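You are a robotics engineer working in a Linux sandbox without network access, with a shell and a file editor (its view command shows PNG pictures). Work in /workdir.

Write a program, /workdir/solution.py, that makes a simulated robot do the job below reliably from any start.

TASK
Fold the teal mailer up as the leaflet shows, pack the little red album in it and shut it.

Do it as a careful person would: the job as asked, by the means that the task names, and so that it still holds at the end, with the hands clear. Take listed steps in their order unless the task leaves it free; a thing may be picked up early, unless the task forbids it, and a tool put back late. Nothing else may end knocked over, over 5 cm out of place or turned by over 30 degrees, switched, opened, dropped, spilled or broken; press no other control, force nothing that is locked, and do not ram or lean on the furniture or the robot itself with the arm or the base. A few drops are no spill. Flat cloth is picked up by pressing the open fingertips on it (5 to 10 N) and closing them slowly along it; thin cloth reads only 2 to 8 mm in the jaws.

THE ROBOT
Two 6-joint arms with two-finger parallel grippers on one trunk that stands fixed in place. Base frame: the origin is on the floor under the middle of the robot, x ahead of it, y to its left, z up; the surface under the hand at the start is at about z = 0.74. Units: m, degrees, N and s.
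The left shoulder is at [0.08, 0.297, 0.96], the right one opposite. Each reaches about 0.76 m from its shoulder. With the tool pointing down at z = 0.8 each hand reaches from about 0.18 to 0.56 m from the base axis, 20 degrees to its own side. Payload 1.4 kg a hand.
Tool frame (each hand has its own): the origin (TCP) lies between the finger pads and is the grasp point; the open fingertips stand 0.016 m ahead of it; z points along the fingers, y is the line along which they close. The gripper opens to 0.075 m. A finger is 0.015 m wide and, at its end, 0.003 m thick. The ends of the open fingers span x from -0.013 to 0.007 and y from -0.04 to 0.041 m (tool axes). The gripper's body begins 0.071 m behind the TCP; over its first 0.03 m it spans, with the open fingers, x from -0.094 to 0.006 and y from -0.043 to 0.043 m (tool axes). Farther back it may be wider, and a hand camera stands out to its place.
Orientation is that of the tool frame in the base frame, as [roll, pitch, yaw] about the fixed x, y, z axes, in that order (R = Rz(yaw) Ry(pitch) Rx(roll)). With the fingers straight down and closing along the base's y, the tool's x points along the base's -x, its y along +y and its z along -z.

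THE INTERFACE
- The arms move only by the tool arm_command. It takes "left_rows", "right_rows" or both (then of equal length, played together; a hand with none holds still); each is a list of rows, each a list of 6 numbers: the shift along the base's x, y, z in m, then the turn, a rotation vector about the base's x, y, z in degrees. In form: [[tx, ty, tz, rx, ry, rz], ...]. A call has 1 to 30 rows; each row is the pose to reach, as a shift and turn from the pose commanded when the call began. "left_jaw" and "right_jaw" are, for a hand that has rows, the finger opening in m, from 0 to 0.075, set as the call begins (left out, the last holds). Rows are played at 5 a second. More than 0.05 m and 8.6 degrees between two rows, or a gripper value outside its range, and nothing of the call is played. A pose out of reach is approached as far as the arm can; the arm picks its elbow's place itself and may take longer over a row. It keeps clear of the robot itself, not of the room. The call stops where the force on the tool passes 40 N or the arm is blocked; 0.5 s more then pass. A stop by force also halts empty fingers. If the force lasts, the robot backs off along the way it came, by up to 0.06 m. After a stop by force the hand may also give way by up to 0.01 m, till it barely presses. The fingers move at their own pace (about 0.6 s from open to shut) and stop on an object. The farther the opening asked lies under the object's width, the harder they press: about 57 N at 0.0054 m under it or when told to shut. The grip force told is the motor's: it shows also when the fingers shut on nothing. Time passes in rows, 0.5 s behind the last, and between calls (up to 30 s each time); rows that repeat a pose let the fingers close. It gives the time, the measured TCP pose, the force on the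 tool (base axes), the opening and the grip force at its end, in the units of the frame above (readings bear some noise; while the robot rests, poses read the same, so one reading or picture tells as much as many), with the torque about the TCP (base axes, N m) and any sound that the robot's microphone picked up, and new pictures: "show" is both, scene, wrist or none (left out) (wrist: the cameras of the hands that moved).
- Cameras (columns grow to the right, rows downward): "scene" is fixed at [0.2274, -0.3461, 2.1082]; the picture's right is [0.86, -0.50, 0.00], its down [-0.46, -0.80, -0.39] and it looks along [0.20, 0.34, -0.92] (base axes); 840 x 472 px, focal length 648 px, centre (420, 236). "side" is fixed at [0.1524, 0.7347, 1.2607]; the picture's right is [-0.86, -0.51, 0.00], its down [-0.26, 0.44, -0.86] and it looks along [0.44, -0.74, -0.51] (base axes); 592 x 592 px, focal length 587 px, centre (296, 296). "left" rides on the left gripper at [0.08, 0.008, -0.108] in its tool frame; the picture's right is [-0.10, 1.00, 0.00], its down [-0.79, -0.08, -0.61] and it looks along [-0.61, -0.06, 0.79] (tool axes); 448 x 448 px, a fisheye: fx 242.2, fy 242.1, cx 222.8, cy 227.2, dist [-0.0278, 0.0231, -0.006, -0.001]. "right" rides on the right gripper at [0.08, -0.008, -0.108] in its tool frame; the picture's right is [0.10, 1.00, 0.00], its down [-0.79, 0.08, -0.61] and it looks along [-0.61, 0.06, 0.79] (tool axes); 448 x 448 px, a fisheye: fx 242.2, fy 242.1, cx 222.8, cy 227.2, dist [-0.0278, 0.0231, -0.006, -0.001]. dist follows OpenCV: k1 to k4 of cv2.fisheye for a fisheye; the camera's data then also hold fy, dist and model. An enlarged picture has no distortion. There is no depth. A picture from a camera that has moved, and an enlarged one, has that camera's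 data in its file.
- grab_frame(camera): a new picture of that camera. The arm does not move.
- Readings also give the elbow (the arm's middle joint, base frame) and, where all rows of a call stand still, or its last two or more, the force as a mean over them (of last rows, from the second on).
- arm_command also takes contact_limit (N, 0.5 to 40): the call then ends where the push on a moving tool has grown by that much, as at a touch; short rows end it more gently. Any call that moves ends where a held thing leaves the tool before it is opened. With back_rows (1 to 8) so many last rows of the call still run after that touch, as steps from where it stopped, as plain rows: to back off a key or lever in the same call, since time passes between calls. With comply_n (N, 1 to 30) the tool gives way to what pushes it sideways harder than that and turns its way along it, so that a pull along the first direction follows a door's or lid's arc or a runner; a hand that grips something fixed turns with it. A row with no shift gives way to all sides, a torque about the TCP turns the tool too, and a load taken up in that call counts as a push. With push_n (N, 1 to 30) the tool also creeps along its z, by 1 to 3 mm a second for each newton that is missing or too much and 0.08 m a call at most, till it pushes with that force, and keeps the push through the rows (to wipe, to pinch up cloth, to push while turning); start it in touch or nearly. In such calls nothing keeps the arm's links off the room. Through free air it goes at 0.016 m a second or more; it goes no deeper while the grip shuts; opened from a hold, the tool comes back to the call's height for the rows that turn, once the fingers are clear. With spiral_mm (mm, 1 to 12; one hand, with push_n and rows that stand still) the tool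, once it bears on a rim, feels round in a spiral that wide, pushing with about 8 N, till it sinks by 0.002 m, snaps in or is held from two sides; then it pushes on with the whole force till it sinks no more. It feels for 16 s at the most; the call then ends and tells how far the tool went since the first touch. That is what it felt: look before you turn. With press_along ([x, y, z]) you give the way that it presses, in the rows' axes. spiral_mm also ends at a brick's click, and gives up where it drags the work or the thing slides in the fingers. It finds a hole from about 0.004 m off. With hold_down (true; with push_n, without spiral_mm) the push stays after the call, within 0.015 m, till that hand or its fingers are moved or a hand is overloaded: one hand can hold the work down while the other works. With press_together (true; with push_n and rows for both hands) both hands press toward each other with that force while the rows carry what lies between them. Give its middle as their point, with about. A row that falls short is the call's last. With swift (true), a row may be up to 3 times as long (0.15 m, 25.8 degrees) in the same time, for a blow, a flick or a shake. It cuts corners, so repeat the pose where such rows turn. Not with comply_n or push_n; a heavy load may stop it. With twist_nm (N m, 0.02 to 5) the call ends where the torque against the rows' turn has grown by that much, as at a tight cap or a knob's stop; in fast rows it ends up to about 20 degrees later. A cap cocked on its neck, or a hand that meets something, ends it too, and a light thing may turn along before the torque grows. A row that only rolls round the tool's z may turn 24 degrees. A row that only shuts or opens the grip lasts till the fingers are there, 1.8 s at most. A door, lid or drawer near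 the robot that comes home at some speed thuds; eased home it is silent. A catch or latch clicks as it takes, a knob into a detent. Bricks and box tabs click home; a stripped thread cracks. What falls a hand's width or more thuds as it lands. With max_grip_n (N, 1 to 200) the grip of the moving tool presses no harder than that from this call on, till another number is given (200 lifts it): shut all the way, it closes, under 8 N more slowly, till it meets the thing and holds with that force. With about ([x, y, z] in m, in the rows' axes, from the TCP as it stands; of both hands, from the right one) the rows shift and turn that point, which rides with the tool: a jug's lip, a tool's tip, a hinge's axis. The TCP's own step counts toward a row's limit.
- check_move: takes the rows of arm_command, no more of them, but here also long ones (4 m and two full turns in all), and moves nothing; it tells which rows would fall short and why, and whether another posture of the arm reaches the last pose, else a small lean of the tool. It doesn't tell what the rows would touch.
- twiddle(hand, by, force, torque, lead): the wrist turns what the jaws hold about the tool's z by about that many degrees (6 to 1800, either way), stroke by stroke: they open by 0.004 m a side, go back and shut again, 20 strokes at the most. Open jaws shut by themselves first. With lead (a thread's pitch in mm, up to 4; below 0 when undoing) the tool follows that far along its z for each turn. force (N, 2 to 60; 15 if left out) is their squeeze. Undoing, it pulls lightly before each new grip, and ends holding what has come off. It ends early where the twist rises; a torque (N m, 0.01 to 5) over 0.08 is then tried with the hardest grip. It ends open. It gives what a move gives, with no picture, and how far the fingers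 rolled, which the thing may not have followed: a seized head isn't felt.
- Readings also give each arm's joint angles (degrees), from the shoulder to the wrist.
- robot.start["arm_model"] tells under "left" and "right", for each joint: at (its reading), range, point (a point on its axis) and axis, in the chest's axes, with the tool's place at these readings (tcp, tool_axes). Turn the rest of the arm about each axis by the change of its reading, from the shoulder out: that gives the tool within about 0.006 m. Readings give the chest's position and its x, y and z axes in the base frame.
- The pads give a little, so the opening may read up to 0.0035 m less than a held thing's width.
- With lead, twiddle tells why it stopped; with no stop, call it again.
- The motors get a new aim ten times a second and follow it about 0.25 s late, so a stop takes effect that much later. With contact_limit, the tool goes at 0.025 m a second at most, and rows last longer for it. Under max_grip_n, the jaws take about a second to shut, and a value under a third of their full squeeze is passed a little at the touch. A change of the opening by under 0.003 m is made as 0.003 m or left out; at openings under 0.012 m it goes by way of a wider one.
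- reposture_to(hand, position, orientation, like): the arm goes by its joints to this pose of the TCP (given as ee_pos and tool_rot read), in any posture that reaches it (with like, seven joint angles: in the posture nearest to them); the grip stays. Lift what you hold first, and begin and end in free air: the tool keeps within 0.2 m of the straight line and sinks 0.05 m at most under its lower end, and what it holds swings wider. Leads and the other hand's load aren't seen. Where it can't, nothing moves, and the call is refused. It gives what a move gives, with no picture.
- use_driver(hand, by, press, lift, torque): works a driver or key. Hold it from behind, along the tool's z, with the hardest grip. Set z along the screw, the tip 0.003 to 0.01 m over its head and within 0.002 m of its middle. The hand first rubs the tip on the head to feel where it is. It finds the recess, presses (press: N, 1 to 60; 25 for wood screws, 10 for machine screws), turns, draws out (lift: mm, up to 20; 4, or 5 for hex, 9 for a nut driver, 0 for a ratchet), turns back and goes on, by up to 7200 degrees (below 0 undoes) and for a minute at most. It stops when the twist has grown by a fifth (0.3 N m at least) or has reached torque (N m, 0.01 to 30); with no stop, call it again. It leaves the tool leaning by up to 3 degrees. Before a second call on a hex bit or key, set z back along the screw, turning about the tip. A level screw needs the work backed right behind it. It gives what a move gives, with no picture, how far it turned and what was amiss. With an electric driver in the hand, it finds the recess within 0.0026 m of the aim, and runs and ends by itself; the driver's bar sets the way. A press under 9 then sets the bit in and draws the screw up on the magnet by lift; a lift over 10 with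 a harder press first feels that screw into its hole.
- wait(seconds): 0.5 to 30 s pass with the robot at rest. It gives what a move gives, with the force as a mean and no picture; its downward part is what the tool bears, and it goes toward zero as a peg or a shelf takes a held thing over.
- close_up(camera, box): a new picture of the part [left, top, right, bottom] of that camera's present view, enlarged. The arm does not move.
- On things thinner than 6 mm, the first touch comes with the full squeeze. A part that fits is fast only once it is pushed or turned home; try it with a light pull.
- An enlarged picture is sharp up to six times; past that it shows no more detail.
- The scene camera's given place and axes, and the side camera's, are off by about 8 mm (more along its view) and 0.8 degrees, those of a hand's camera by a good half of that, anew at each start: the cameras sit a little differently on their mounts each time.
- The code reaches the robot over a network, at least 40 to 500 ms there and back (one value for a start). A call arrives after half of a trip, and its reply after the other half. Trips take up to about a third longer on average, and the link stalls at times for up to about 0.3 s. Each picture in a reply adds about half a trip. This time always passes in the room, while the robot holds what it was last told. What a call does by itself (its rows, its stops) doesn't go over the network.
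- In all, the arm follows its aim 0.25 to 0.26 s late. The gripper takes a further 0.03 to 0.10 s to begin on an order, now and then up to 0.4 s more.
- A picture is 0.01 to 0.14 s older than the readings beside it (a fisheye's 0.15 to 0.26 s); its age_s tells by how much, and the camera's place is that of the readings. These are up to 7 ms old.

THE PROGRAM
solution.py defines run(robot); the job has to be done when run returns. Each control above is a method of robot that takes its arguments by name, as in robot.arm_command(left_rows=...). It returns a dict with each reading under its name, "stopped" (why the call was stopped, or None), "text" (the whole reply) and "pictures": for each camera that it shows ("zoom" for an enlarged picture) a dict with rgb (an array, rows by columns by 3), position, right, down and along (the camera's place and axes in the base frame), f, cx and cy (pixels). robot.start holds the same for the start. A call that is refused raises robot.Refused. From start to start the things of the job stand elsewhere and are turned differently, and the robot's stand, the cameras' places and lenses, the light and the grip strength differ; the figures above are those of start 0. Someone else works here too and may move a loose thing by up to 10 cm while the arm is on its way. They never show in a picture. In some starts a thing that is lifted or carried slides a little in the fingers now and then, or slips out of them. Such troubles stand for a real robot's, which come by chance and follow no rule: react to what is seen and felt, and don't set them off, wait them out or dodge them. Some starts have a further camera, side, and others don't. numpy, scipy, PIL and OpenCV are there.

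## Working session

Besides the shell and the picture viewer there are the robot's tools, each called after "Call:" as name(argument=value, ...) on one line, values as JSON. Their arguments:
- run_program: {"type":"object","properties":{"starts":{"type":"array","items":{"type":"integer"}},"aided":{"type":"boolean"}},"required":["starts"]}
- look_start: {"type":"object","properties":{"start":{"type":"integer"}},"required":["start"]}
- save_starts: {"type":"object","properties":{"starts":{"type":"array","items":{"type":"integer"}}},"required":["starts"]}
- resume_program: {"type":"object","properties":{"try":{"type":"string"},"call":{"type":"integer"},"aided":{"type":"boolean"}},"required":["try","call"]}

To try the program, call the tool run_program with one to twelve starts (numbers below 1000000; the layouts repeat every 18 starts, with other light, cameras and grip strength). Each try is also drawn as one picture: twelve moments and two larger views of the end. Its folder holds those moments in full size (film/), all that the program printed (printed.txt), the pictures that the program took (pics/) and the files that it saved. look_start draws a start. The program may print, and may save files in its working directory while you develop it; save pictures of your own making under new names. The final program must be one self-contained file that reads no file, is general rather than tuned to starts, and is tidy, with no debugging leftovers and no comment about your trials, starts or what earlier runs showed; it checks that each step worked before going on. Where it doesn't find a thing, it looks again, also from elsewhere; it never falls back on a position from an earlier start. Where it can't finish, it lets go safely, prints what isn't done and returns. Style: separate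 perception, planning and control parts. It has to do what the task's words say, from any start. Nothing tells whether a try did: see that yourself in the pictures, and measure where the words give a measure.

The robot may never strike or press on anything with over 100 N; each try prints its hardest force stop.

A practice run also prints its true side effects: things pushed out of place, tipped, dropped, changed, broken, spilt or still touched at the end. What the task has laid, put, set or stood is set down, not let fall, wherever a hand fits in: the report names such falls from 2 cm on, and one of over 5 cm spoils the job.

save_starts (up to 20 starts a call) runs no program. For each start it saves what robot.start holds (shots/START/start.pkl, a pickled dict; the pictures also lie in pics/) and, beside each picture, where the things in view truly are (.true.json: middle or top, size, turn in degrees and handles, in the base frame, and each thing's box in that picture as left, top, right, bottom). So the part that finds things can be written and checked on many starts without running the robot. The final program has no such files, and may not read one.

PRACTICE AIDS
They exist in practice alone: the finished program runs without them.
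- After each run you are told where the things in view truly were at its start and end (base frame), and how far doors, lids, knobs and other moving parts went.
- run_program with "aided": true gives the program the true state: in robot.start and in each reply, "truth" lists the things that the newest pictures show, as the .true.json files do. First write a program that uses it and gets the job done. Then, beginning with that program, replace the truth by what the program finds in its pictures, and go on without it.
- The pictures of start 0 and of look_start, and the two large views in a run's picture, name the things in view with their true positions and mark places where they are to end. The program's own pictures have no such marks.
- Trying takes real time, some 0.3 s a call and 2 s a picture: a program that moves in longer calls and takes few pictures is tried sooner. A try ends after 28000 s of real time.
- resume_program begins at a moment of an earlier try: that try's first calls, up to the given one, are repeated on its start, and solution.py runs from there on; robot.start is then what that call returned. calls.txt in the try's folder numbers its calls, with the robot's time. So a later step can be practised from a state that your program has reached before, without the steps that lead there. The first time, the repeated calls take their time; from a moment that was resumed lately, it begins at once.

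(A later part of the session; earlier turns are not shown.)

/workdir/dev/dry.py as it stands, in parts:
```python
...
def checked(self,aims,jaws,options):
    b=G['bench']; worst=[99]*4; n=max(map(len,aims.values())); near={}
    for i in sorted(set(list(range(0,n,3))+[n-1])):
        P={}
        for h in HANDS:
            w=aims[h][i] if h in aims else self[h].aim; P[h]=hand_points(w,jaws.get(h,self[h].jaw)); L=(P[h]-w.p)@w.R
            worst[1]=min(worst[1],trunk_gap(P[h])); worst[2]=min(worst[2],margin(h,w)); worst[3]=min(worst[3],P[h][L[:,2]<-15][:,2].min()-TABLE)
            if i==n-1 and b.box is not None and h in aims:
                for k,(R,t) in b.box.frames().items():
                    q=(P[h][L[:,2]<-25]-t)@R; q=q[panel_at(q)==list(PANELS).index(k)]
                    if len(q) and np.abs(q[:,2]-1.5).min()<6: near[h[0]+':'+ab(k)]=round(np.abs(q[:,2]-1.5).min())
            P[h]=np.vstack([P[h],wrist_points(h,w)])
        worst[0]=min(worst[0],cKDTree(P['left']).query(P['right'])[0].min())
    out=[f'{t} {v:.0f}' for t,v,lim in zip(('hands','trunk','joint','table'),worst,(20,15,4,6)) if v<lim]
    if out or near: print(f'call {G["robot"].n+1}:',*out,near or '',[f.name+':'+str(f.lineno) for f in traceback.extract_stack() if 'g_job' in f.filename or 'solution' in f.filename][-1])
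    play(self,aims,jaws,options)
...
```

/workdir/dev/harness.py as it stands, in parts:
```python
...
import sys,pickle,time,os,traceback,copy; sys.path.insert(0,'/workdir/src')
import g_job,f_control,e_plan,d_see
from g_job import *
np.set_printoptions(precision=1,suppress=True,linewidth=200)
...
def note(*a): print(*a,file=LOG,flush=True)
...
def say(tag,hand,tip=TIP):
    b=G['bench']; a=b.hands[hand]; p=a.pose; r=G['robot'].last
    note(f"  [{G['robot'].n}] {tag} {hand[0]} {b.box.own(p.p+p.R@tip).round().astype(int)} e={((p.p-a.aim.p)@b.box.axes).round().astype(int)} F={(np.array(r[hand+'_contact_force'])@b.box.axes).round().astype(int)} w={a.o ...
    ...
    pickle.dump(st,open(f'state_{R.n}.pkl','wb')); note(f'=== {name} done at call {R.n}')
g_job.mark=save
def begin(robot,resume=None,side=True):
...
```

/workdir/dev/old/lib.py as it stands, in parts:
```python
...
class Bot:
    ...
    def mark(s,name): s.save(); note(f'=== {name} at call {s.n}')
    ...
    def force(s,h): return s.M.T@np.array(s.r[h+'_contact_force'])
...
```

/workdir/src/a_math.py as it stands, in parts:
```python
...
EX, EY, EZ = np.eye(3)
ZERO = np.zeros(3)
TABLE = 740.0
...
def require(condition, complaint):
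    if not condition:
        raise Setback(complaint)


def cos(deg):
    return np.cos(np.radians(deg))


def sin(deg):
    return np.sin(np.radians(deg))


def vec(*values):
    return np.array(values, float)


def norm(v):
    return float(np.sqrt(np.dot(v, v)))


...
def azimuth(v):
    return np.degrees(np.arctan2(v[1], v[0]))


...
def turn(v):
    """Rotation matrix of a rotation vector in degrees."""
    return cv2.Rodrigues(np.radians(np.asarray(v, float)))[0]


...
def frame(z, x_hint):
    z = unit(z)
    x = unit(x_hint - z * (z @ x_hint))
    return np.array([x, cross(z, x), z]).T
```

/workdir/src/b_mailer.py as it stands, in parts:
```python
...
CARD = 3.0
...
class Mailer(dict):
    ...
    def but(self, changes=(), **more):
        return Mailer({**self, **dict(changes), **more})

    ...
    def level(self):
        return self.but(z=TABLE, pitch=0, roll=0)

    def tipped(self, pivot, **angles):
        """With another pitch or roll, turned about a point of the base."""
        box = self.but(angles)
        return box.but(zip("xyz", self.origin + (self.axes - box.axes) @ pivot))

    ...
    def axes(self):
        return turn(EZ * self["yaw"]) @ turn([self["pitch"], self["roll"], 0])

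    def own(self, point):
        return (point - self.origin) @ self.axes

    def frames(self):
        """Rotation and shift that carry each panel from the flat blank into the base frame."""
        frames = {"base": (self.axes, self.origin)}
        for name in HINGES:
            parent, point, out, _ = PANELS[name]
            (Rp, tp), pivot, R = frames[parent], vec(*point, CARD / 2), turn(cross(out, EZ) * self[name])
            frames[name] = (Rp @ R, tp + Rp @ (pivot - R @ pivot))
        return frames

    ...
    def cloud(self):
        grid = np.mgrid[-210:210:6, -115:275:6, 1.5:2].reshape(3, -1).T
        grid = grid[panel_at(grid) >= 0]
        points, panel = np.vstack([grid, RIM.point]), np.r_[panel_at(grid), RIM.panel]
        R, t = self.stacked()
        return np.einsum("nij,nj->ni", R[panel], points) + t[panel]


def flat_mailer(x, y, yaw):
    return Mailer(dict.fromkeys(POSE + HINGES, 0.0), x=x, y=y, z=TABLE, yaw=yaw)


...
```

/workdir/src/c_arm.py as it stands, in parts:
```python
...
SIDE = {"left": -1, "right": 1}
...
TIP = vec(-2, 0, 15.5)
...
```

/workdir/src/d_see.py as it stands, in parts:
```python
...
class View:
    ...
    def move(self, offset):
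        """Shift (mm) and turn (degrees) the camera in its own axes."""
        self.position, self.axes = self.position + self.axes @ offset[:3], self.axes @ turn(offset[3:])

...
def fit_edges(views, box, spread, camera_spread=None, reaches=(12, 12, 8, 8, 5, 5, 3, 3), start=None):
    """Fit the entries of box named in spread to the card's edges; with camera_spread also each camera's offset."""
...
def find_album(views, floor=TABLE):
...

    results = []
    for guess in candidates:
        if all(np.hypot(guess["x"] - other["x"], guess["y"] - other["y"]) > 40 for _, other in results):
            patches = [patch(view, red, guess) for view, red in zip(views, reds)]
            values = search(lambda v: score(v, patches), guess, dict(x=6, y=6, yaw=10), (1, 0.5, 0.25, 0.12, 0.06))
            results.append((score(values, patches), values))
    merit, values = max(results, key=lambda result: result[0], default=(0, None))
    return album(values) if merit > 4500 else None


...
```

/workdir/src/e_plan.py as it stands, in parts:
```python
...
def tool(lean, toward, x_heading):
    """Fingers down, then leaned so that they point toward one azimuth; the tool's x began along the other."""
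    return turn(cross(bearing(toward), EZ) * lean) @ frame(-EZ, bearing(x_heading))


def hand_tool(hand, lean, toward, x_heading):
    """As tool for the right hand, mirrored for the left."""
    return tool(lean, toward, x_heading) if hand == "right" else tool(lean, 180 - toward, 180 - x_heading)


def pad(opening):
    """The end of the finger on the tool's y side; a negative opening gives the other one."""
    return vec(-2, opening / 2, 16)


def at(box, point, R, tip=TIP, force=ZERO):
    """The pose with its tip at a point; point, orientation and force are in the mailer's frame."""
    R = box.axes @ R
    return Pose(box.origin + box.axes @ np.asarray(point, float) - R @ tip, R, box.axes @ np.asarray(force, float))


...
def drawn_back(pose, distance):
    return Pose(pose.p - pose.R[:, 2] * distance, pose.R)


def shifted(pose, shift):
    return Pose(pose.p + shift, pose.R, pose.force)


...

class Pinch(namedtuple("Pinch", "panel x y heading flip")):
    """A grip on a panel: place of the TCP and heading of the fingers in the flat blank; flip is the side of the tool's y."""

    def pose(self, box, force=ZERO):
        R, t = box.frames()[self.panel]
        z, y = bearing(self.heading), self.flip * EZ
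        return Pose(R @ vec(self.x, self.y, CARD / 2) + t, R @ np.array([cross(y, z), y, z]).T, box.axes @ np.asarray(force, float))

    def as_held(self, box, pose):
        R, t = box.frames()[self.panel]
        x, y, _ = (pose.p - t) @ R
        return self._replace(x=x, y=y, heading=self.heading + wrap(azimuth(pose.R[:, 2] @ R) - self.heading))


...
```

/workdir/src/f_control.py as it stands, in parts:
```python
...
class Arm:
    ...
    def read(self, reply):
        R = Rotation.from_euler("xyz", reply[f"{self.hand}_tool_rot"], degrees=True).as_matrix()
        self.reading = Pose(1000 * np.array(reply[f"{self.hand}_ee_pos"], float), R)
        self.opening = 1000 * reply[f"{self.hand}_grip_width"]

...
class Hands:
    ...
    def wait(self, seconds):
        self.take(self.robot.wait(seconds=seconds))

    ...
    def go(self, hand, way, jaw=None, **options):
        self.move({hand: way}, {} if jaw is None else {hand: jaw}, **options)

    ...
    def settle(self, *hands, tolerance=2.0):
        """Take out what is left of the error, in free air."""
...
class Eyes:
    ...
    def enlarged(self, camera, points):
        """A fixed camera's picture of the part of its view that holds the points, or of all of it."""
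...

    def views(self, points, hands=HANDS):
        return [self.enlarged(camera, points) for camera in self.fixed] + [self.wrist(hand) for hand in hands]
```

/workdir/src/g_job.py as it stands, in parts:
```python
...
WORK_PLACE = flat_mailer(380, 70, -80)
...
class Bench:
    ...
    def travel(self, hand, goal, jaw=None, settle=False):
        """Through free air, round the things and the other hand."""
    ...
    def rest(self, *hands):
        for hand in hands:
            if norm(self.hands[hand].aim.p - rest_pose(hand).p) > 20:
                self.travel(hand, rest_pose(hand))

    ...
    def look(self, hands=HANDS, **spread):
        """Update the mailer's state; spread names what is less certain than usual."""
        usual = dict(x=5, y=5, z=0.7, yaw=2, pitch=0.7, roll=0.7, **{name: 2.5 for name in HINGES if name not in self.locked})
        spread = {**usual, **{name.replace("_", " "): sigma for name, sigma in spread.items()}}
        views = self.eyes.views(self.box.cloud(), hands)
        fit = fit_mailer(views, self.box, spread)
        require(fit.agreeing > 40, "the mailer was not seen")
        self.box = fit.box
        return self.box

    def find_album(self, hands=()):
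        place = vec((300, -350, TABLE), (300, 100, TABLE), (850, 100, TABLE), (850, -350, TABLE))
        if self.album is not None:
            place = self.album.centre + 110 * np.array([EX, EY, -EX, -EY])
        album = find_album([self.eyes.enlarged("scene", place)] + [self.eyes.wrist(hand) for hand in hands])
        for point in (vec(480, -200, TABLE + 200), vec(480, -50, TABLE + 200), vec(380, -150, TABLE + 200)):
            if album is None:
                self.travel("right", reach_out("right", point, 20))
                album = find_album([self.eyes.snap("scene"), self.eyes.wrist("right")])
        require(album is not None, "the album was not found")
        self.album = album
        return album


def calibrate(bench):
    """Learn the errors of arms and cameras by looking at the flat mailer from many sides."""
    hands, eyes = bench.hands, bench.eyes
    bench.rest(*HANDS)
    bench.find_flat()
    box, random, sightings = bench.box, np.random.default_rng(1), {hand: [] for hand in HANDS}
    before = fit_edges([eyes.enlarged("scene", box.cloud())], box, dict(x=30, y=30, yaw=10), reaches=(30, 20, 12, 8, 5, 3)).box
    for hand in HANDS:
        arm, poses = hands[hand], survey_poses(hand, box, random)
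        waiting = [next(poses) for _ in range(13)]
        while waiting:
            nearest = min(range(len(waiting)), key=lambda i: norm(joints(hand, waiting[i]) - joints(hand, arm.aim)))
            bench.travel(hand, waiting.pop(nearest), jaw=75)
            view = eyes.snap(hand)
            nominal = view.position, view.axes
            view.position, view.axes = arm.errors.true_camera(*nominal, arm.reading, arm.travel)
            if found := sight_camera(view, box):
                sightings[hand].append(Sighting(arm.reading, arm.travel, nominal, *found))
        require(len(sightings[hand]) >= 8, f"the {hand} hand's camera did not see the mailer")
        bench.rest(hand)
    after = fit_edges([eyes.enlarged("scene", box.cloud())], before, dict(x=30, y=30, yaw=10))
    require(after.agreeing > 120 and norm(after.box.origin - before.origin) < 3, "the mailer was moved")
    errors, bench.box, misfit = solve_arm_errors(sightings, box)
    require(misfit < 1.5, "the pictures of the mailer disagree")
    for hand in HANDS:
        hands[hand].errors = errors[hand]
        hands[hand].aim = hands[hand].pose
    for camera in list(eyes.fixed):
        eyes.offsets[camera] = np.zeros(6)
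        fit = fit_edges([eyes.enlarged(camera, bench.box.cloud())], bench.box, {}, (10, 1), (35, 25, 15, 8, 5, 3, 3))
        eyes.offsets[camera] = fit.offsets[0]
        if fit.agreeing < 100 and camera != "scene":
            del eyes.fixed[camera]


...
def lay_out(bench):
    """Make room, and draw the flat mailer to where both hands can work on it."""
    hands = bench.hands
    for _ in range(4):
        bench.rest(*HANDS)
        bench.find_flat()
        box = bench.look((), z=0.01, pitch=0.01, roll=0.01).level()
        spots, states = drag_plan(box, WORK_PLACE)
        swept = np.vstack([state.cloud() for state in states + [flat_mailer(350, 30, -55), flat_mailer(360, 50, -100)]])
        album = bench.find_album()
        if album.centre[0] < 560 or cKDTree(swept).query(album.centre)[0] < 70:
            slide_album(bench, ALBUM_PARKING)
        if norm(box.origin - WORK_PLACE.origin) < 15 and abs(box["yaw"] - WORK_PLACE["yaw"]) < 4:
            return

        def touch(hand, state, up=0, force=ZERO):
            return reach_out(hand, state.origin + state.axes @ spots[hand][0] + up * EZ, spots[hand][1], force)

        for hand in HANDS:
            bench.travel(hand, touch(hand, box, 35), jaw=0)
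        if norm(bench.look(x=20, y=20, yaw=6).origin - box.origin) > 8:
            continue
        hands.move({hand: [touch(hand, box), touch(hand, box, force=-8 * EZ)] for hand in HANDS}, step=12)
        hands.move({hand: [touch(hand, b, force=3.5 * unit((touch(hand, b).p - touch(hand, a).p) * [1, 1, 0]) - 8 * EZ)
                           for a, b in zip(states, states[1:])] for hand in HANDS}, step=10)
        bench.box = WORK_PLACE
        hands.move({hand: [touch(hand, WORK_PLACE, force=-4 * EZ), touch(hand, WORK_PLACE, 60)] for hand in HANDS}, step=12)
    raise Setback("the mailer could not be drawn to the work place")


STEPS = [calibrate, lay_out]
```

```bash
cd /workdir/src; python - <<'E'
s=open('d_see.py').read()
s=s.replace("merit > 4500","merit > 2500")
open('d_see.py','w').write(s)
s=open('b_mailer.py').read()
s=s.replace('''    def frames(self):''','''    def spot(self, panel, x, y, z=CARD / 2):
        """Where a point of the flat blank is now, in the mailer's own frame."""
        R, t = self.frames()[panel]
        return self.own(R @ vec(x, y, z) + t)

    def frames(self):''')
open('b_mailer.py','w').write(s)
s=open('e_plan.py').read()
s=s.replace('''class Pinch(namedtuple("Pinch", "panel x y heading flip")):''','''class Pinch(namedtuple("Pinch", "panel x y heading flip z", defaults=[CARD / 2])):''').replace("vec(self.x, self.y, CARD / 2) + t","vec(self.x, self.y, self.z) + t")
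open('e_plan.py','w').write(s)
s=open('g_job.py').read()
s=s.replace('''    before = fit_edges([eyes.enlarged("scene", box.cloud())], box, dict(x=30, y=30, yaw=10), reaches=(30, 20, 12, 8, 5, 3)).box
''','''    eyes.align("scene", box)
''')
s=s.replace('''    after = fit_edges([eyes.enlarged("scene", box.cloud())], before, dict(x=30, y=30, yaw=10))
    require(after.agreeing > 120 and norm(after.box.origin - before.origin) < 3, "the mailer was moved")
''','''    after = fit_edges([eyes.enlarged("scene", box.cloud())], box, dict(x=30, y=30, yaw=10))
    require(after.agreeing > 100 and norm(after.box.origin - box.origin) < 3, "the mailer was moved")
''')
a=s.index("        eyes.offsets[camera] = np.zeros(6)"); b=s.index("            del eyes.fixed[camera]")
s=s[:a]+'''        if not eyes.align(camera, bench.box) and camera != "scene":
'''+s[b:]
s=s.replace("< 15 and abs(box[\"yaw\"] - WORK_PLACE[\"yaw\"]) < 4","< 20 and abs(box[\"yaw\"] - WORK_PLACE[\"yaw\"]) < 6").replace("force=3.5 * unit","force=5.5 * unit")
s=s.replace('''        self.box = fit.box
        return self.box
''','''        self.box = fit.box
        self.grips = {hand: grip.as_held(self.box, self.hands[hand].pose) for hand, grip in self.grips.items()}
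        return self.box

    def fingertip(self, hand, tip=TIP):
        """Where it is, in the mailer's frame."""
        pose = self.hands[hand].pose
        return self.box.own(pose.p + pose.R @ tip)

    def close_on(self, grips, thickness=(1.2, 4.0), **options):
        self.hands.grip(dict.fromkeys(grips, 0), **options)
        for hand, grip in grips.items():
            require(thickness[0] < self.hands[hand].opening < thickness[1], f"the {hand} hand missed the {grip.panel} panel")
            self.grips[hand] = grip

    def release(self, hand, opening, distance=60):
        self.grips.pop(hand, None)
        self.hands.go(hand, self.hands[hand].aim._replace(force=ZERO), opening, hold=4)
        self.hands.go(hand, drawn_back(self.hands[hand].aim, distance), step=15, hold=0)

    def carry(self, states, forces=lambda hand, state: ZERO, step=14, **options):
        """Take the mailer through the states with the hands that hold it."""
        self.hands.move({hand: [grip.pose(state, forces(hand, state)) for state in states] for hand, grip in self.grips.items()},
                        step=step, **options)
        self.box = states[-1]
        for hand in self.grips:
            require(self.hands[hand].opening > 1.2, f"the card slipped out of the {hand} hand")

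    def toward(self, goal, count=None):
        count = count or int(max(abs(goal[name] - self.box[name]) for name in goal if name not in "xyz") / 12) + 1
        return [self.box.toward(goal, share) for share in np.arange(1, count + 1) / count]

    def hold_down(self, hand, point, R, force):
        self.travel(hand, at(self.box, point + 40 * EZ, R), jaw=0)
        self.hands.go(hand, [at(self.box, point, R), at(self.box, point, R, force=-force * EZ)], step=12)

    def lift_off(self, hand, height=45):
        pose = self.hands[hand].aim._replace(force=ZERO)
        self.hands.go(hand, [pose, shifted(pose, height * EZ)], step=15, hold=0)
''')
s=s.replace("STEPS = [calibrate, lay_out]\n","")
open('g_job.py','w').write(s.rstrip()+"\n")
s=open('f_control.py').read()
s=s.replace('''    def views(self''','''    def align(self, camera, box):
        """Correct a fixed camera's place by the flat mailer; tells whether it saw enough of it."""
        self.offsets[camera] = np.zeros(6)
        fit = fit_edges([self.enlarged(camera, box.cloud())], box, {}, (10, 1), (35, 25, 15, 8, 5, 3, 3))
        self.offsets[camera] = fit.offsets[0]
        return fit.agreeing > 100

    def views(self''')
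open('f_control.py','w').write(s)
E
cat > h_fold.py <<'E'
from g_job import *

FRONT_GRIP = Pinch("front", 44, -94, 125, -1)
BACK_CREASE = vec(0, 59, CARD / 2)


def pressing(newtons):
    return lambda hand, state: -newtons * EZ


def placed(box, x, y, yaw, **angles):
    return box.level().but(x=x, y=y, yaw=yaw, **angles)


def raised(box, angle, **angles):
    """The base raised about its back crease."""
    return box.tipped(BACK_CREASE, pitch=-angle).but(**angles)


def flap_height(box):
    return box.spot("left inner", -204.5, 0)[2]


def pry_up_flap(bench):
    """Lift the end of the left flap by the friction of a finger pad, while the other hand holds the base down."""
    hands, opening, push = bench.hands, 40, 6
    bench.travel("left", at(bench.box, (-216, 0, 30), tool(12, 0, -90), pad(opening)), jaw=opening, settle=True)
    bench.look(x=20, y=20, yaw=6)
    bench.hold_down("right", vec(-30, 0, CARD), tool(40, 190, 280), 13)
    box = bench.look().level()

    def finger(x, z, inward=0, down=0):
        return at(box, (x, 0, z), tool(12, 0, -90), pad(opening), (inward, 0, -down))

    hands["left"].contact = pad(opening)
    hands.go("left", finger(-216, 15))
    hands.settle("left")
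    hands.go("left", [finger(-214, 0), finger(-214, 0, 0, 9)], step=10)
    say('stand', 'left', pad(opening))
    z = bench.fingertip("left", pad(opening))[2]
    hands.go("left", finger(-204, z, push, 9), step=4)
    hands.go("left", [finger(-204, z, push, 1), finger(-204, z + 4, push)], rows=11)
    say('ramp', 'left', pad(opening))
    x = bench.fingertip("left", pad(opening))[0]
    hands.go("left", [finger(x + 58 * (1 - cos(a)), z + 60 * sin(a), push * cos(a), push * sin(a)) for a in (15, 30, 45, 55, 65)],
             step=4, hold=6)
    hands.go("left", [finger(x + 33, z + 58), finger(x + 20, z + 66), finger(-235, 60)], step=10)
    hands["left"].contact = TIP
    bench.box = box.but({"left inner": 20, "left top": 8})


def pinch_flap(bench):
    """Get a finger under the left flap and take it by its faces."""
    hands = bench.hands
    for _ in range(4):
        if flap_height(bench.box) < 16:
            pry_up_flap(bench)
            hands.go("left", at(bench.box, (-230, 0, 40), tool(52, 0, -90), pad(40)), swing=8)
            bench.look(left_inner=15, left_top=8, left_outer=4)
            note('   flap', flap_height(bench.box))
    require(flap_height(bench.box) >= 16, "the side flap did not come up")
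    box, R = bench.box.level(), tool(52, 0, -90)
    hands.go("left", [at(box, (x, 0, z), R, pad(40)) for x, z in ((-222, 25), (-210, 7), (-178, 7))], step=10)
    say('scoop', 'left', pad(40))
    hands.go("left", at(box, (-173, 0, 18), R, pad(3)), 0, rows=3, hold=4)
    say('pinch', 'left')
    require(hands["left"].opening > 1.2, "the side flap was missed")


def take_front_wall(bench):
    """Lift the blank by its left flap, so that the right hand can take the front wall in the air."""
    hands = bench.hands
    pinch_flap(bench)
    box = bench.box.level()
    bench.lift_off("right", 30)
    R = turn(40 * EX) @ tool(35, 180, 0)
    grasp = at(box, (35, -78, 72), R)
    hands.go("right", [at(box, (120, -60, 110), tool(40, 150, 0)), drawn_back(grasp, 50)], 70)
    hands.go("left", at(box, (-172, 0, 96), turn(-20 * EX) @ tool(55, 0, -90)), step=12)
    bench.box = box.but(z=TABLE + 45, pitch=-12, roll=8, lid=3, back=5)
    bench.look(x=10, y=10, z=15, yaw=5, pitch=8, roll=8, left_inner=10, left_top=8, left_outer=10, back=8, lid=8, right_outer=8)
    note('   air', box.own(bench.box.frames()["front"][0] @ vec(44, -94, 1.5) + bench.box.frames()["front"][1]), box.own(grasp.p), bench.box.frames()["front"][0][:, 2] @ box.axes)
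    hands.go("right", grasp, step=12)
    bench.close_on({"right": FRONT_GRIP})
    bench.release("left", 40)
    bench.box = box.but(front=55)
    bench.carry([bench.box], pressing(2))
    bench.look(x=12, y=12, yaw=6, left_inner=10, left_top=8, front=6)
    note('   grip', bench.grips)


def crease_back_wall(bench):
    """Raise the base against the back wall that is held down, so that the lid stands off the table afterwards."""
    box = placed(bench.box, 360, 40, -85)
    bench.carry([box, raised(box, 25, front=28, back=25)])
    bench.look(x=8, y=8, z=5, yaw=4, pitch=6, back=6)
    flat = bench.box.tipped(BACK_CREASE, pitch=0, roll=0).level().but(back=0)
    R = flat.axes @ tool(30, -35, 175)
    bench.hold_down("left", bench.box.own(flat.origin + flat.axes @ vec(-75, 88, CARD)), bench.box.axes.T @ R, 13)
    bench.carry([raised(flat, angle, front=front, back=angle) for angle, front in ((50, 28), (70, 25), (78, 22))], hold=20)
    say('swing', 'right')
    bench.carry([raised(flat, angle, front=front, back=angle) for angle, front in ((60, 25), (42, 28))], hold=0)
    bench.lift_off("left", 80)
    bench.carry([raised(flat, angle, front=front, back=35) for angle, front in ((20, 35), (0, 50))])
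    bench.rest("left")
    bench.look(x=8, y=8, yaw=4, back=12, lid=4)
    require(bench.box["back"] > 20, "the back wall's crease did not give")


def fold_front_wall(bench):
    box = placed(bench.box, 360, 50, -100)
    bench.carry([bench.box.level().but(front=75), box.but(front=90)], pressing(2), hold=0)
    bench.carry([box.but(front=angle) for angle in (110, 130, 148)], pressing(2))
    bench.hands.wait(10)
    bench.carry([box.but(front=angle) for angle in (130, 105, 80)], hold=0)
    bench.carry(bench.toward(placed(bench.box, 350, 30, -55, front=76)))
    bench.look(x=10, y=10, yaw=5, back=6, front=5)
    note('   grip', bench.grips)


def fold_back_wall(bench):
    """Take the lid by its left wing and bend the back wall far over, raising the base to meet it."""
    hands, grip = bench.hands, Pinch("left wing", -103, 181, -35, -1)
    bench.travel("left", drawn_back(grip.pose(bench.box), 60), jaw=70)
    bench.look(back=4, lid=4)
    hands.go("left", grip.pose(bench.box), step=12)
    hands.settle("left")
    bench.close_on({"left": grip})
    bench.look(back=4, lid=4)
    note('   grip', bench.grips)
    box = placed(bench.box, 350, 30, -80, front=76, back=90, lid=0).but({"left wing": 0})

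    def forces(hand, state):
        if hand == "right":
            return -0.09 * state["pitch"] * EY
        return turn(state["back"] * EX) @ vec(0, -3, (state["back"] - 30) / 50)

    over = [raised(box, 43 * t, front=76 - 38 * t, back=90 + 66 * t) for t in (0.25, 0.5, 0.75, 1)]
    bench.carry(bench.toward(box) + over, forces)
    say('over', 'left'); say('over', 'right')
    hands.wait(20)
    bench.carry([raised(box, 43 * t, front=80 - 42 * t, back=94 + 62 * t) for t in (0.75, 0.5, 0.25, 0)])
    bench.release("left", 70)
    bench.box = bench.box.but(back=85)
    bench.carry([placed(bench.box, 370, 30, -85, front=82)], pressing(5))
    bench.look(x=8, y=8, yaw=4, back=10, lid=6, front=5)
    require(bench.box["back"] > 65, "the back wall did not stay up")


def fold_ear(bench, hand, wall, end):
    """Push an ear round, well past square, with the closed fingertips."""
    hands, ear, k, s = bench.hands, f"{hand} {wall} ear", SIDE[hand], 1 if wall == "back" else -1
    box = bench.box

    def finger(angle, radius=38, up=0, push=0):
        round_by = 0.3 * np.clip(angle, 0, 140)
        R = hand_tool(hand, 50, 180 - round_by, 270 - round_by) if wall == "back" else hand_tool(hand, 50, 180, 0)
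        point = box.but({ear: angle}).spot(ear, k * (90 + radius), s * 84)
        return at(box, point + up * EZ, R, force=push * vec(-k * sin(angle), -s * cos(angle), 0))

    bench.travel(hand, finger(-25, 80, 30), jaw=0, settle=True)
    box = bench.look()
    hands.go(hand, [finger(-25, 72, 5), finger(-30, 47)], hold=0)
    hands.go(hand, [finger(angle, push=1.5 * angle / end) for angle in np.linspace(0, end, 8)], step=12)
    say('ear', hand)
    hands.wait(10)
    hands.go(hand, [finger(100), finger(65), finger(50, 60, 10), finger(40, 90, 40)], step=15)
    bench.box = box.but({ear: 75})
    bench.look(**{ear: 20, "back": 6, "lid": 4})
    require(bench.box[ear] > 55, f"the {ear} did not stay in")


def fold_left_ears(bench):
    fold_ear(bench, "left", "front", 128)
    fold_ear(bench, "left", "back", 148)


def right_back_wall(bench, hand):
    """Push the sagging lid upright from behind its wing."""
    for attempt in range(3):
        if bench.box["back"] > 82:
            return
        box, k, R = bench.box, SIDE[hand], hand_tool(hand, 55, 180, 270)
        behind = box.spot(f"{hand} wing", k * 108, 165)[1] + 25
        bench.travel(hand, at(box, (k * 108, behind, 100), R), jaw=0)
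        bench.hands.go(hand, at(box, (k * 108, 56 - 8 * attempt, 105), R, force=-EY), step=10, hold=6)
        bench.hands.go(hand, [at(box, (k * x, 105, 105), R) for x in (108, 170)])
        bench.box = box.but(back=84)
        bench.look(back=6, lid=5)


def over_side(hand, box, out, z, lean, opening=0, force=(0, 0), y=-12):
    """Jaws across a side wall; out and z place the end of the inner finger."""
    k, R = SIDE[hand], turn(20 * EX) @ hand_tool(hand, lean, 180, -90)
    return at(box, (k * out, y, z), R, pad(-np.sign(k * R[0, 1]) * opening), (k * force[0], 0, force[1]))


def roll_side_wall(bench, hand):
    """Raise the outer wall, roll the inner wall down over the ears, and click its tabs into the floor."""
    hands, k = bench.hands, SIDE[hand]
    outer, top, inner = (f"{hand} {name}" for name in ("outer", "top", "inner"))
    right_back_wall(bench, hand)
    box = bench.box.level()

    def finger(*place, **more):
        return over_side(hand, box, *place, **more)

    def raising(*angles):
        return [finger(93 + 85 * cos(a), 1.5 + 85 * sin(a), 50) for a in angles]

    bench.travel(hand, finger(232, 45, 50), jaw=0)
    bench.carry([box.tipped(vec(-k * 93, 0, 0), roll=-k * 9)])
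    hands.go(hand, [finger(230, 10, 50), finger(172, 14, 50)] + raising(20), step=12, hold=0)
    bench.carry([box.but(front=88)], pressing(4), hold=0)
    hands.go(hand, raising(35), step=12)
    bench.box = bench.box.but({outer: 38})
    box = bench.look(**{outer: 10, top: 6, inner: 10}).level()
    require(box[outer] > 22, "the finger did not get under the side flap")
    hands.go(hand, raising(55, 75, 88), step=12)
    bench.box = box.but({outer: 86, top: 3, inner: 3, f"{hand} front ear": 88, f"{hand} back ear": 88})
    box = bench.look(**{outer: 6, top: 8, inner: 10}).level()
    mark('flap raised')
    hands.go(hand, finger(92, 82, 45, 30), 30, rows=2)
    hands.go(hand, finger(90, 84, 45, 52), 52, rows=2)
    hands.go(hand, [finger(64, 79, 42, 52, (-1, -1)), finger(52, 56, 25, 52, (-1, -2))], step=8)
    say('over', hand)
    hands.go(hand, finger(55, 38, 15, 45, (0, -2)), 45, step=8)
    hands.go(hand, [finger(55, 16, 0, 42, (0, -1)), finger(55, 9, -3, 42)], 42, step=8, hold=3)
    say('down', hand)
    hands.heard = ""
    hands.go(hand, finger(88, 10, -3), 0, rows=3, hold=6)
    say('squeeze', hand)
    hands.go(hand, finger(89, 10, -3, force=(0, -12)), 0, hold=0, max_grip_n=15)
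    hands.go(hand, finger(90, 9, -13, force=(0, -14)), swing=4, hold=3)
    say('lever', hand)
    hands.go(hand, finger(90, 9, -13), hold=0)
    hands.go(hand, finger(90, 12, -8), 35, hold=3, max_grip_n=200)
    hands.go(hand, finger(90, 72, 0), hold=0)
    bench.box = box.but({outer: 90, top: 90, inner: 90, "front": 89, "back": 88})
    box = bench.look(**{outer: 8, top: 10, inner: 15}).level()
    require("click" in hands.heard, f"the {hand} wall's tabs did not click home")
    hands.go(hand, finger(90, 68, 0), 0, hold=3)
    hands.go(hand, [finger(90, 57, 0), finger(90, 57, 0, force=(0, -13))], step=8)
    bench.lift_off(hand, 20)
    done = [outer, top, inner, f"{hand} front ear", f"{hand} back ear"]
    bench.locked.update(done)
    bench.box = box.but(dict.fromkeys(done, 90))
    bench.look()


def roll_left_wall(bench):
    roll_side_wall(bench, "left")


def hold_left_wall(bench):
    grip = Pinch("left outer", -135, -8, -35, 1, 4.85)
    bench.carry([placed(bench.box, 385, 30, -85)], pressing(2))
    bench.look()
    bench.hands.go("left", shifted(grip.pose(bench.box), 45 * EZ), 40)
    bench.hands.settle("left")
    bench.hands.go("left", grip.pose(bench.box), step=12)
    bench.close_on({"left": grip}, (6, 12))
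    bench.release("right", 30, 65)
    bench.carry([bench.box.level()], pressing(8))
    bench.look()


def fold_right_ears(bench):
    fold_ear(bench, "right", "front", 122)
    fold_ear(bench, "right", "back", 135)


def roll_right_wall(bench):
    roll_side_wall(bench, "right")


STEPS = [calibrate, lay_out, take_front_wall, crease_back_wall, fold_front_wall, fold_back_wall, fold_left_ears, roll_left_wall,
         hold_left_wall, fold_right_ears, roll_right_wall]
E
cd ..; python - <<'E'
s=open('dev/harness.py').read()
s=s.replace("import g_job,f_control,e_plan,d_see\nfrom g_job import *","import g_job,f_control,e_plan,d_see,h_fold\nfrom h_fold import *")
s=s.replace("g_job.mark=save","for M in (g_job,h_fold): M.mark=save; M.say=say; M.note=note")
open('dev/harness.py','w').write(s)
s=open('dev/dry.py').read()
s=s.replace("if 'g_job' in f.filename or 'solution' in f.filename","if f.filename.split('/')[-1][:2] in ('h_','i_','so')")
open('dev/dry.py','w').write(s)
E
python - <<'E'
import sys; sys.path.insert(0,'/workdir/src')
from h_fold import *
b=flat_mailer(0,0,0).but({'left outer':90}); R=turn(35*EX)@hand_tool('left',0,180,-90); F=b.frames()['left outer'][0]
print(azimuth(R[:,2]@F),R[:,1]@F, b.spot('left outer',-135,-8,4.85))
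E
python dev/dry.py 14 40
```

```text
35.0 [-1.66596622e-16  1.50475789e-16 -1.00000000e+00] [-89.85  -8.    43.3 ]
  calib [13, 13] misfit 0.19 off None
=== calibrate done at call 62
=== lay_out done at call 83
  [96] stand l [-214    0    2] e=[0 0 0] F=[0 1 0] w=40.0
  [98] ramp l [-204    0    7] e=[0 0 0] F=[0 1 0] w=40.0
   flap 25.779920265374397
  [106] scoop l [-178    0    8] e=[0 0 0] F=[0 1 0] w=40.0
  [107] pinch l [-172    0   20] e=[0 0 0] F=[0 1 0] w=2.2
   air [ 44.4 -92.8  58.8] [ 45.5 -85.4  80.8] [0.1 0.2 1. ]
   grip {'right': Pinch(panel='front', x=np.float64(44.15949853418507), y=np.float64(-93.6064372637603), heading=np.float64(125.06675887969766), flip=-1, z=1.5)}
=== take_front_wall done at call 123
  [132] swing r [ 34 -80  10] e=[0 0 0] F=[ 0 -1  0] w=2.2
=== crease_back_wall done at call 140
   grip {'right': Pinch(panel='front', x=np.float64(45.25302023266062), y=np.float64(-92.62604240011412), heading=np.float64(125.13001948373613), flip=-1, z=1.5)}
=== fold_front_wall done at call 149
   grip {'right': Pinch(panel='front', x=np.float64(45.69855276394185), y=np.float64(-91.2988857436528), heading=np.float64(125.45678646847745), flip=-1, z=1.5), 'left': Pinch(panel='left wing', x=np.float64(-102.77126128235732), y=np.float64(180.6841963934337), heading=np.float64(-35.03912983213067), flip=-1, z=1.5)}
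  [161] over l [-89 -46  48] e=[0 0 0] F=[0 1 0] w=2.2
  [161] over r [ 35 -75  14] e=[0 0 0] F=[ 0 -1  0] w=2.2
=== fold_back_wall done at call 170
  [177] ear l [-66 -34  32] e=[0 0 0] F=[0 1 0] w=2.2
  [190] ear l [-58  42  29] e=[0 0 0] F=[0 1 0] w=2.2
=== fold_left_ears done at call 196
=== flap raised done at call 217
  [220] over l [-76  -9  45] e=[0 0 0] F=[0 1 0] w=52.0
  [222] down l [-76 -13  10] e=[0 0 0] F=[0 1 0] w=42.0
  [223] squeeze l [-88 -12  10] e=[0 0 0] F=[0 1 0] w=2.2
  [225] lever l [-90 -12   9] e=[0 0 0] F=[0 1 0] w=2.2
=== roll_left_wall done at call 239
=== hold_left_wall done at call 258
  [265] ear r [ 70 -32  32] e=[0 0 0] F=[0 0 1] w=2.2
  [278] ear r [63 35 29] e=[0 0 0] F=[0 0 1] w=2.2
=== fold_right_ears done at call 284
=== flap raised done at call 298
  [301] over r [76 -8 45] e=[0 0 0] F=[0 0 1] w=52.0
  [303] down r [ 76 -13  10] e=[0 0 0] F=[0 0 1] w=42.0
  [304] squeeze r [ 88 -12  10] e=[0 0 0] F=[0 0 1] w=2.2
  [306] lever r [ 90 -12   9] e=[0 0 0] F=[0 0 1] w=2.2
=== roll_right_wall done at call 320
call 135: trunk 12  crease_back_wall:104
call 136: trunk 12  crease_back_wall:105
call 156: {'l:lw': 0} fold_back_wall:128
call 163: {'r:f': 3, 'r:rfe': 1} fold_back_wall:142
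call 166: {'r:f': 0} fold_back_wall:145
call 205: {'r:f': 1} roll_side_wall:212
call 207: {'r:f': 2} roll_side_wall:214
call 221: {'l:li': 2} roll_side_wall:227
call 222: {'l:lfe': 4, 'l:lo': 2, 'l:lt': 2, 'l:li': 2} roll_side_wall:228
call 223: {'l:lfe': 3, 'l:lo': 3, 'l:lt': 1, 'l:li': 0} roll_side_wall:231
call 224: {'l:lfe': 4, 'l:lo': 2, 'l:lt': 0, 'l:li': 0} roll_side_wall:233
call 225: hands 16 {'l:lfe': 3, 'l:lo': 1, 'l:lt': 1, 'l:li': 1} roll_side_wall:234
call 226: hands 16 {'l:lfe': 3, 'l:lo': 1, 'l:lt': 1, 'l:li': 1} roll_side_wall:236
call 227: {'l:lo': 5, 'l:lt': 4, 'l:li': 0} roll_side_wall:237
call 240: {'r:f': 1} hold_left_wall:257
call 245: hands 3 joint -61  hold_left_wall:259
call 246: joint -36  hold_left_wall:259
call 247: joint -36  hold_left_wall:260
call 248: joint -36  hold_left_wall:260
call 249: joint -36  hold_left_wall:260
call 250: joint -36 {'l:t': 1, 'l:lw': 0} hold_left_wall:261
call 251: joint -36 {'l:t': 1, 'l:lw': 0} hold_left_wall:262
call 252: joint -36  hold_left_wall:263
call 253: joint -36  hold_left_wall:263
call 254: joint -36 {'l:t': 2, 'l:lw': 0} hold_left_wall:264
call 259: joint -36  fold_ear:161
call 264: joint -36  fold_ear:163
call 265: joint -36  fold_ear:164
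call 267: joint -36  fold_ear:167
call 272: joint -36  fold_ear:161
call 277: joint -36  fold_ear:163
call 278: joint -36  fold_ear:164
call 280: joint -36  fold_ear:167
call 285: joint -36  roll_side_wall:211
call 286: joint -43 {'l:lw': 1} roll_side_wall:212
call 287: joint -43  roll_side_wall:213
call 288: joint -39 {'l:l': 0, 'l:t': 1} roll_side_wall:214
call 289: joint -36  roll_side_wall:215
call 294: joint -36  roll_side_wall:219
call 299: joint -36  roll_side_wall:223
call 300: joint -36  roll_side_wall:224
call 301: joint -36  roll_side_wall:225
call 302: joint -36 {'r:ri': 4} roll_side_wall:227
call 303: joint -36 {'r:rfe': 4, 'r:ro': 0, 'r:rt': 1, 'r:ri': 1} roll_side_wall:228
call 304: joint -36 {'r:rfe': 3, 'r:ro': 1, 'r:rt': 0, 'r:ri': 0} roll_side_wall:231
call 305: joint -36 {'r:rfe': 4, 'r:ro': 0, 'r:rt': 1, 'r:ri': 1} roll_side_wall:233
call 306: joint -36 {'r:rfe': 3, 'r:ro': 0, 'r:rt': 0, 'r:ri': 0} roll_side_wall:234
call 307: joint -36 {'r:rfe': 3, 'r:ro': 0, 'r:rt': 0, 'r:ri': 0} roll_side_wall:236
call 308: joint -36 {'r:ro': 6, 'r:rt': 6, 'r:ri': 0} roll_side_wall:237
call 309: joint -36  roll_side_wall:238
call 314: joint -36  roll_side_wall:242
call 315: joint -36  roll_side_wall:243
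call 316: joint -36  roll_side_wall:244
calls 320 32s
```

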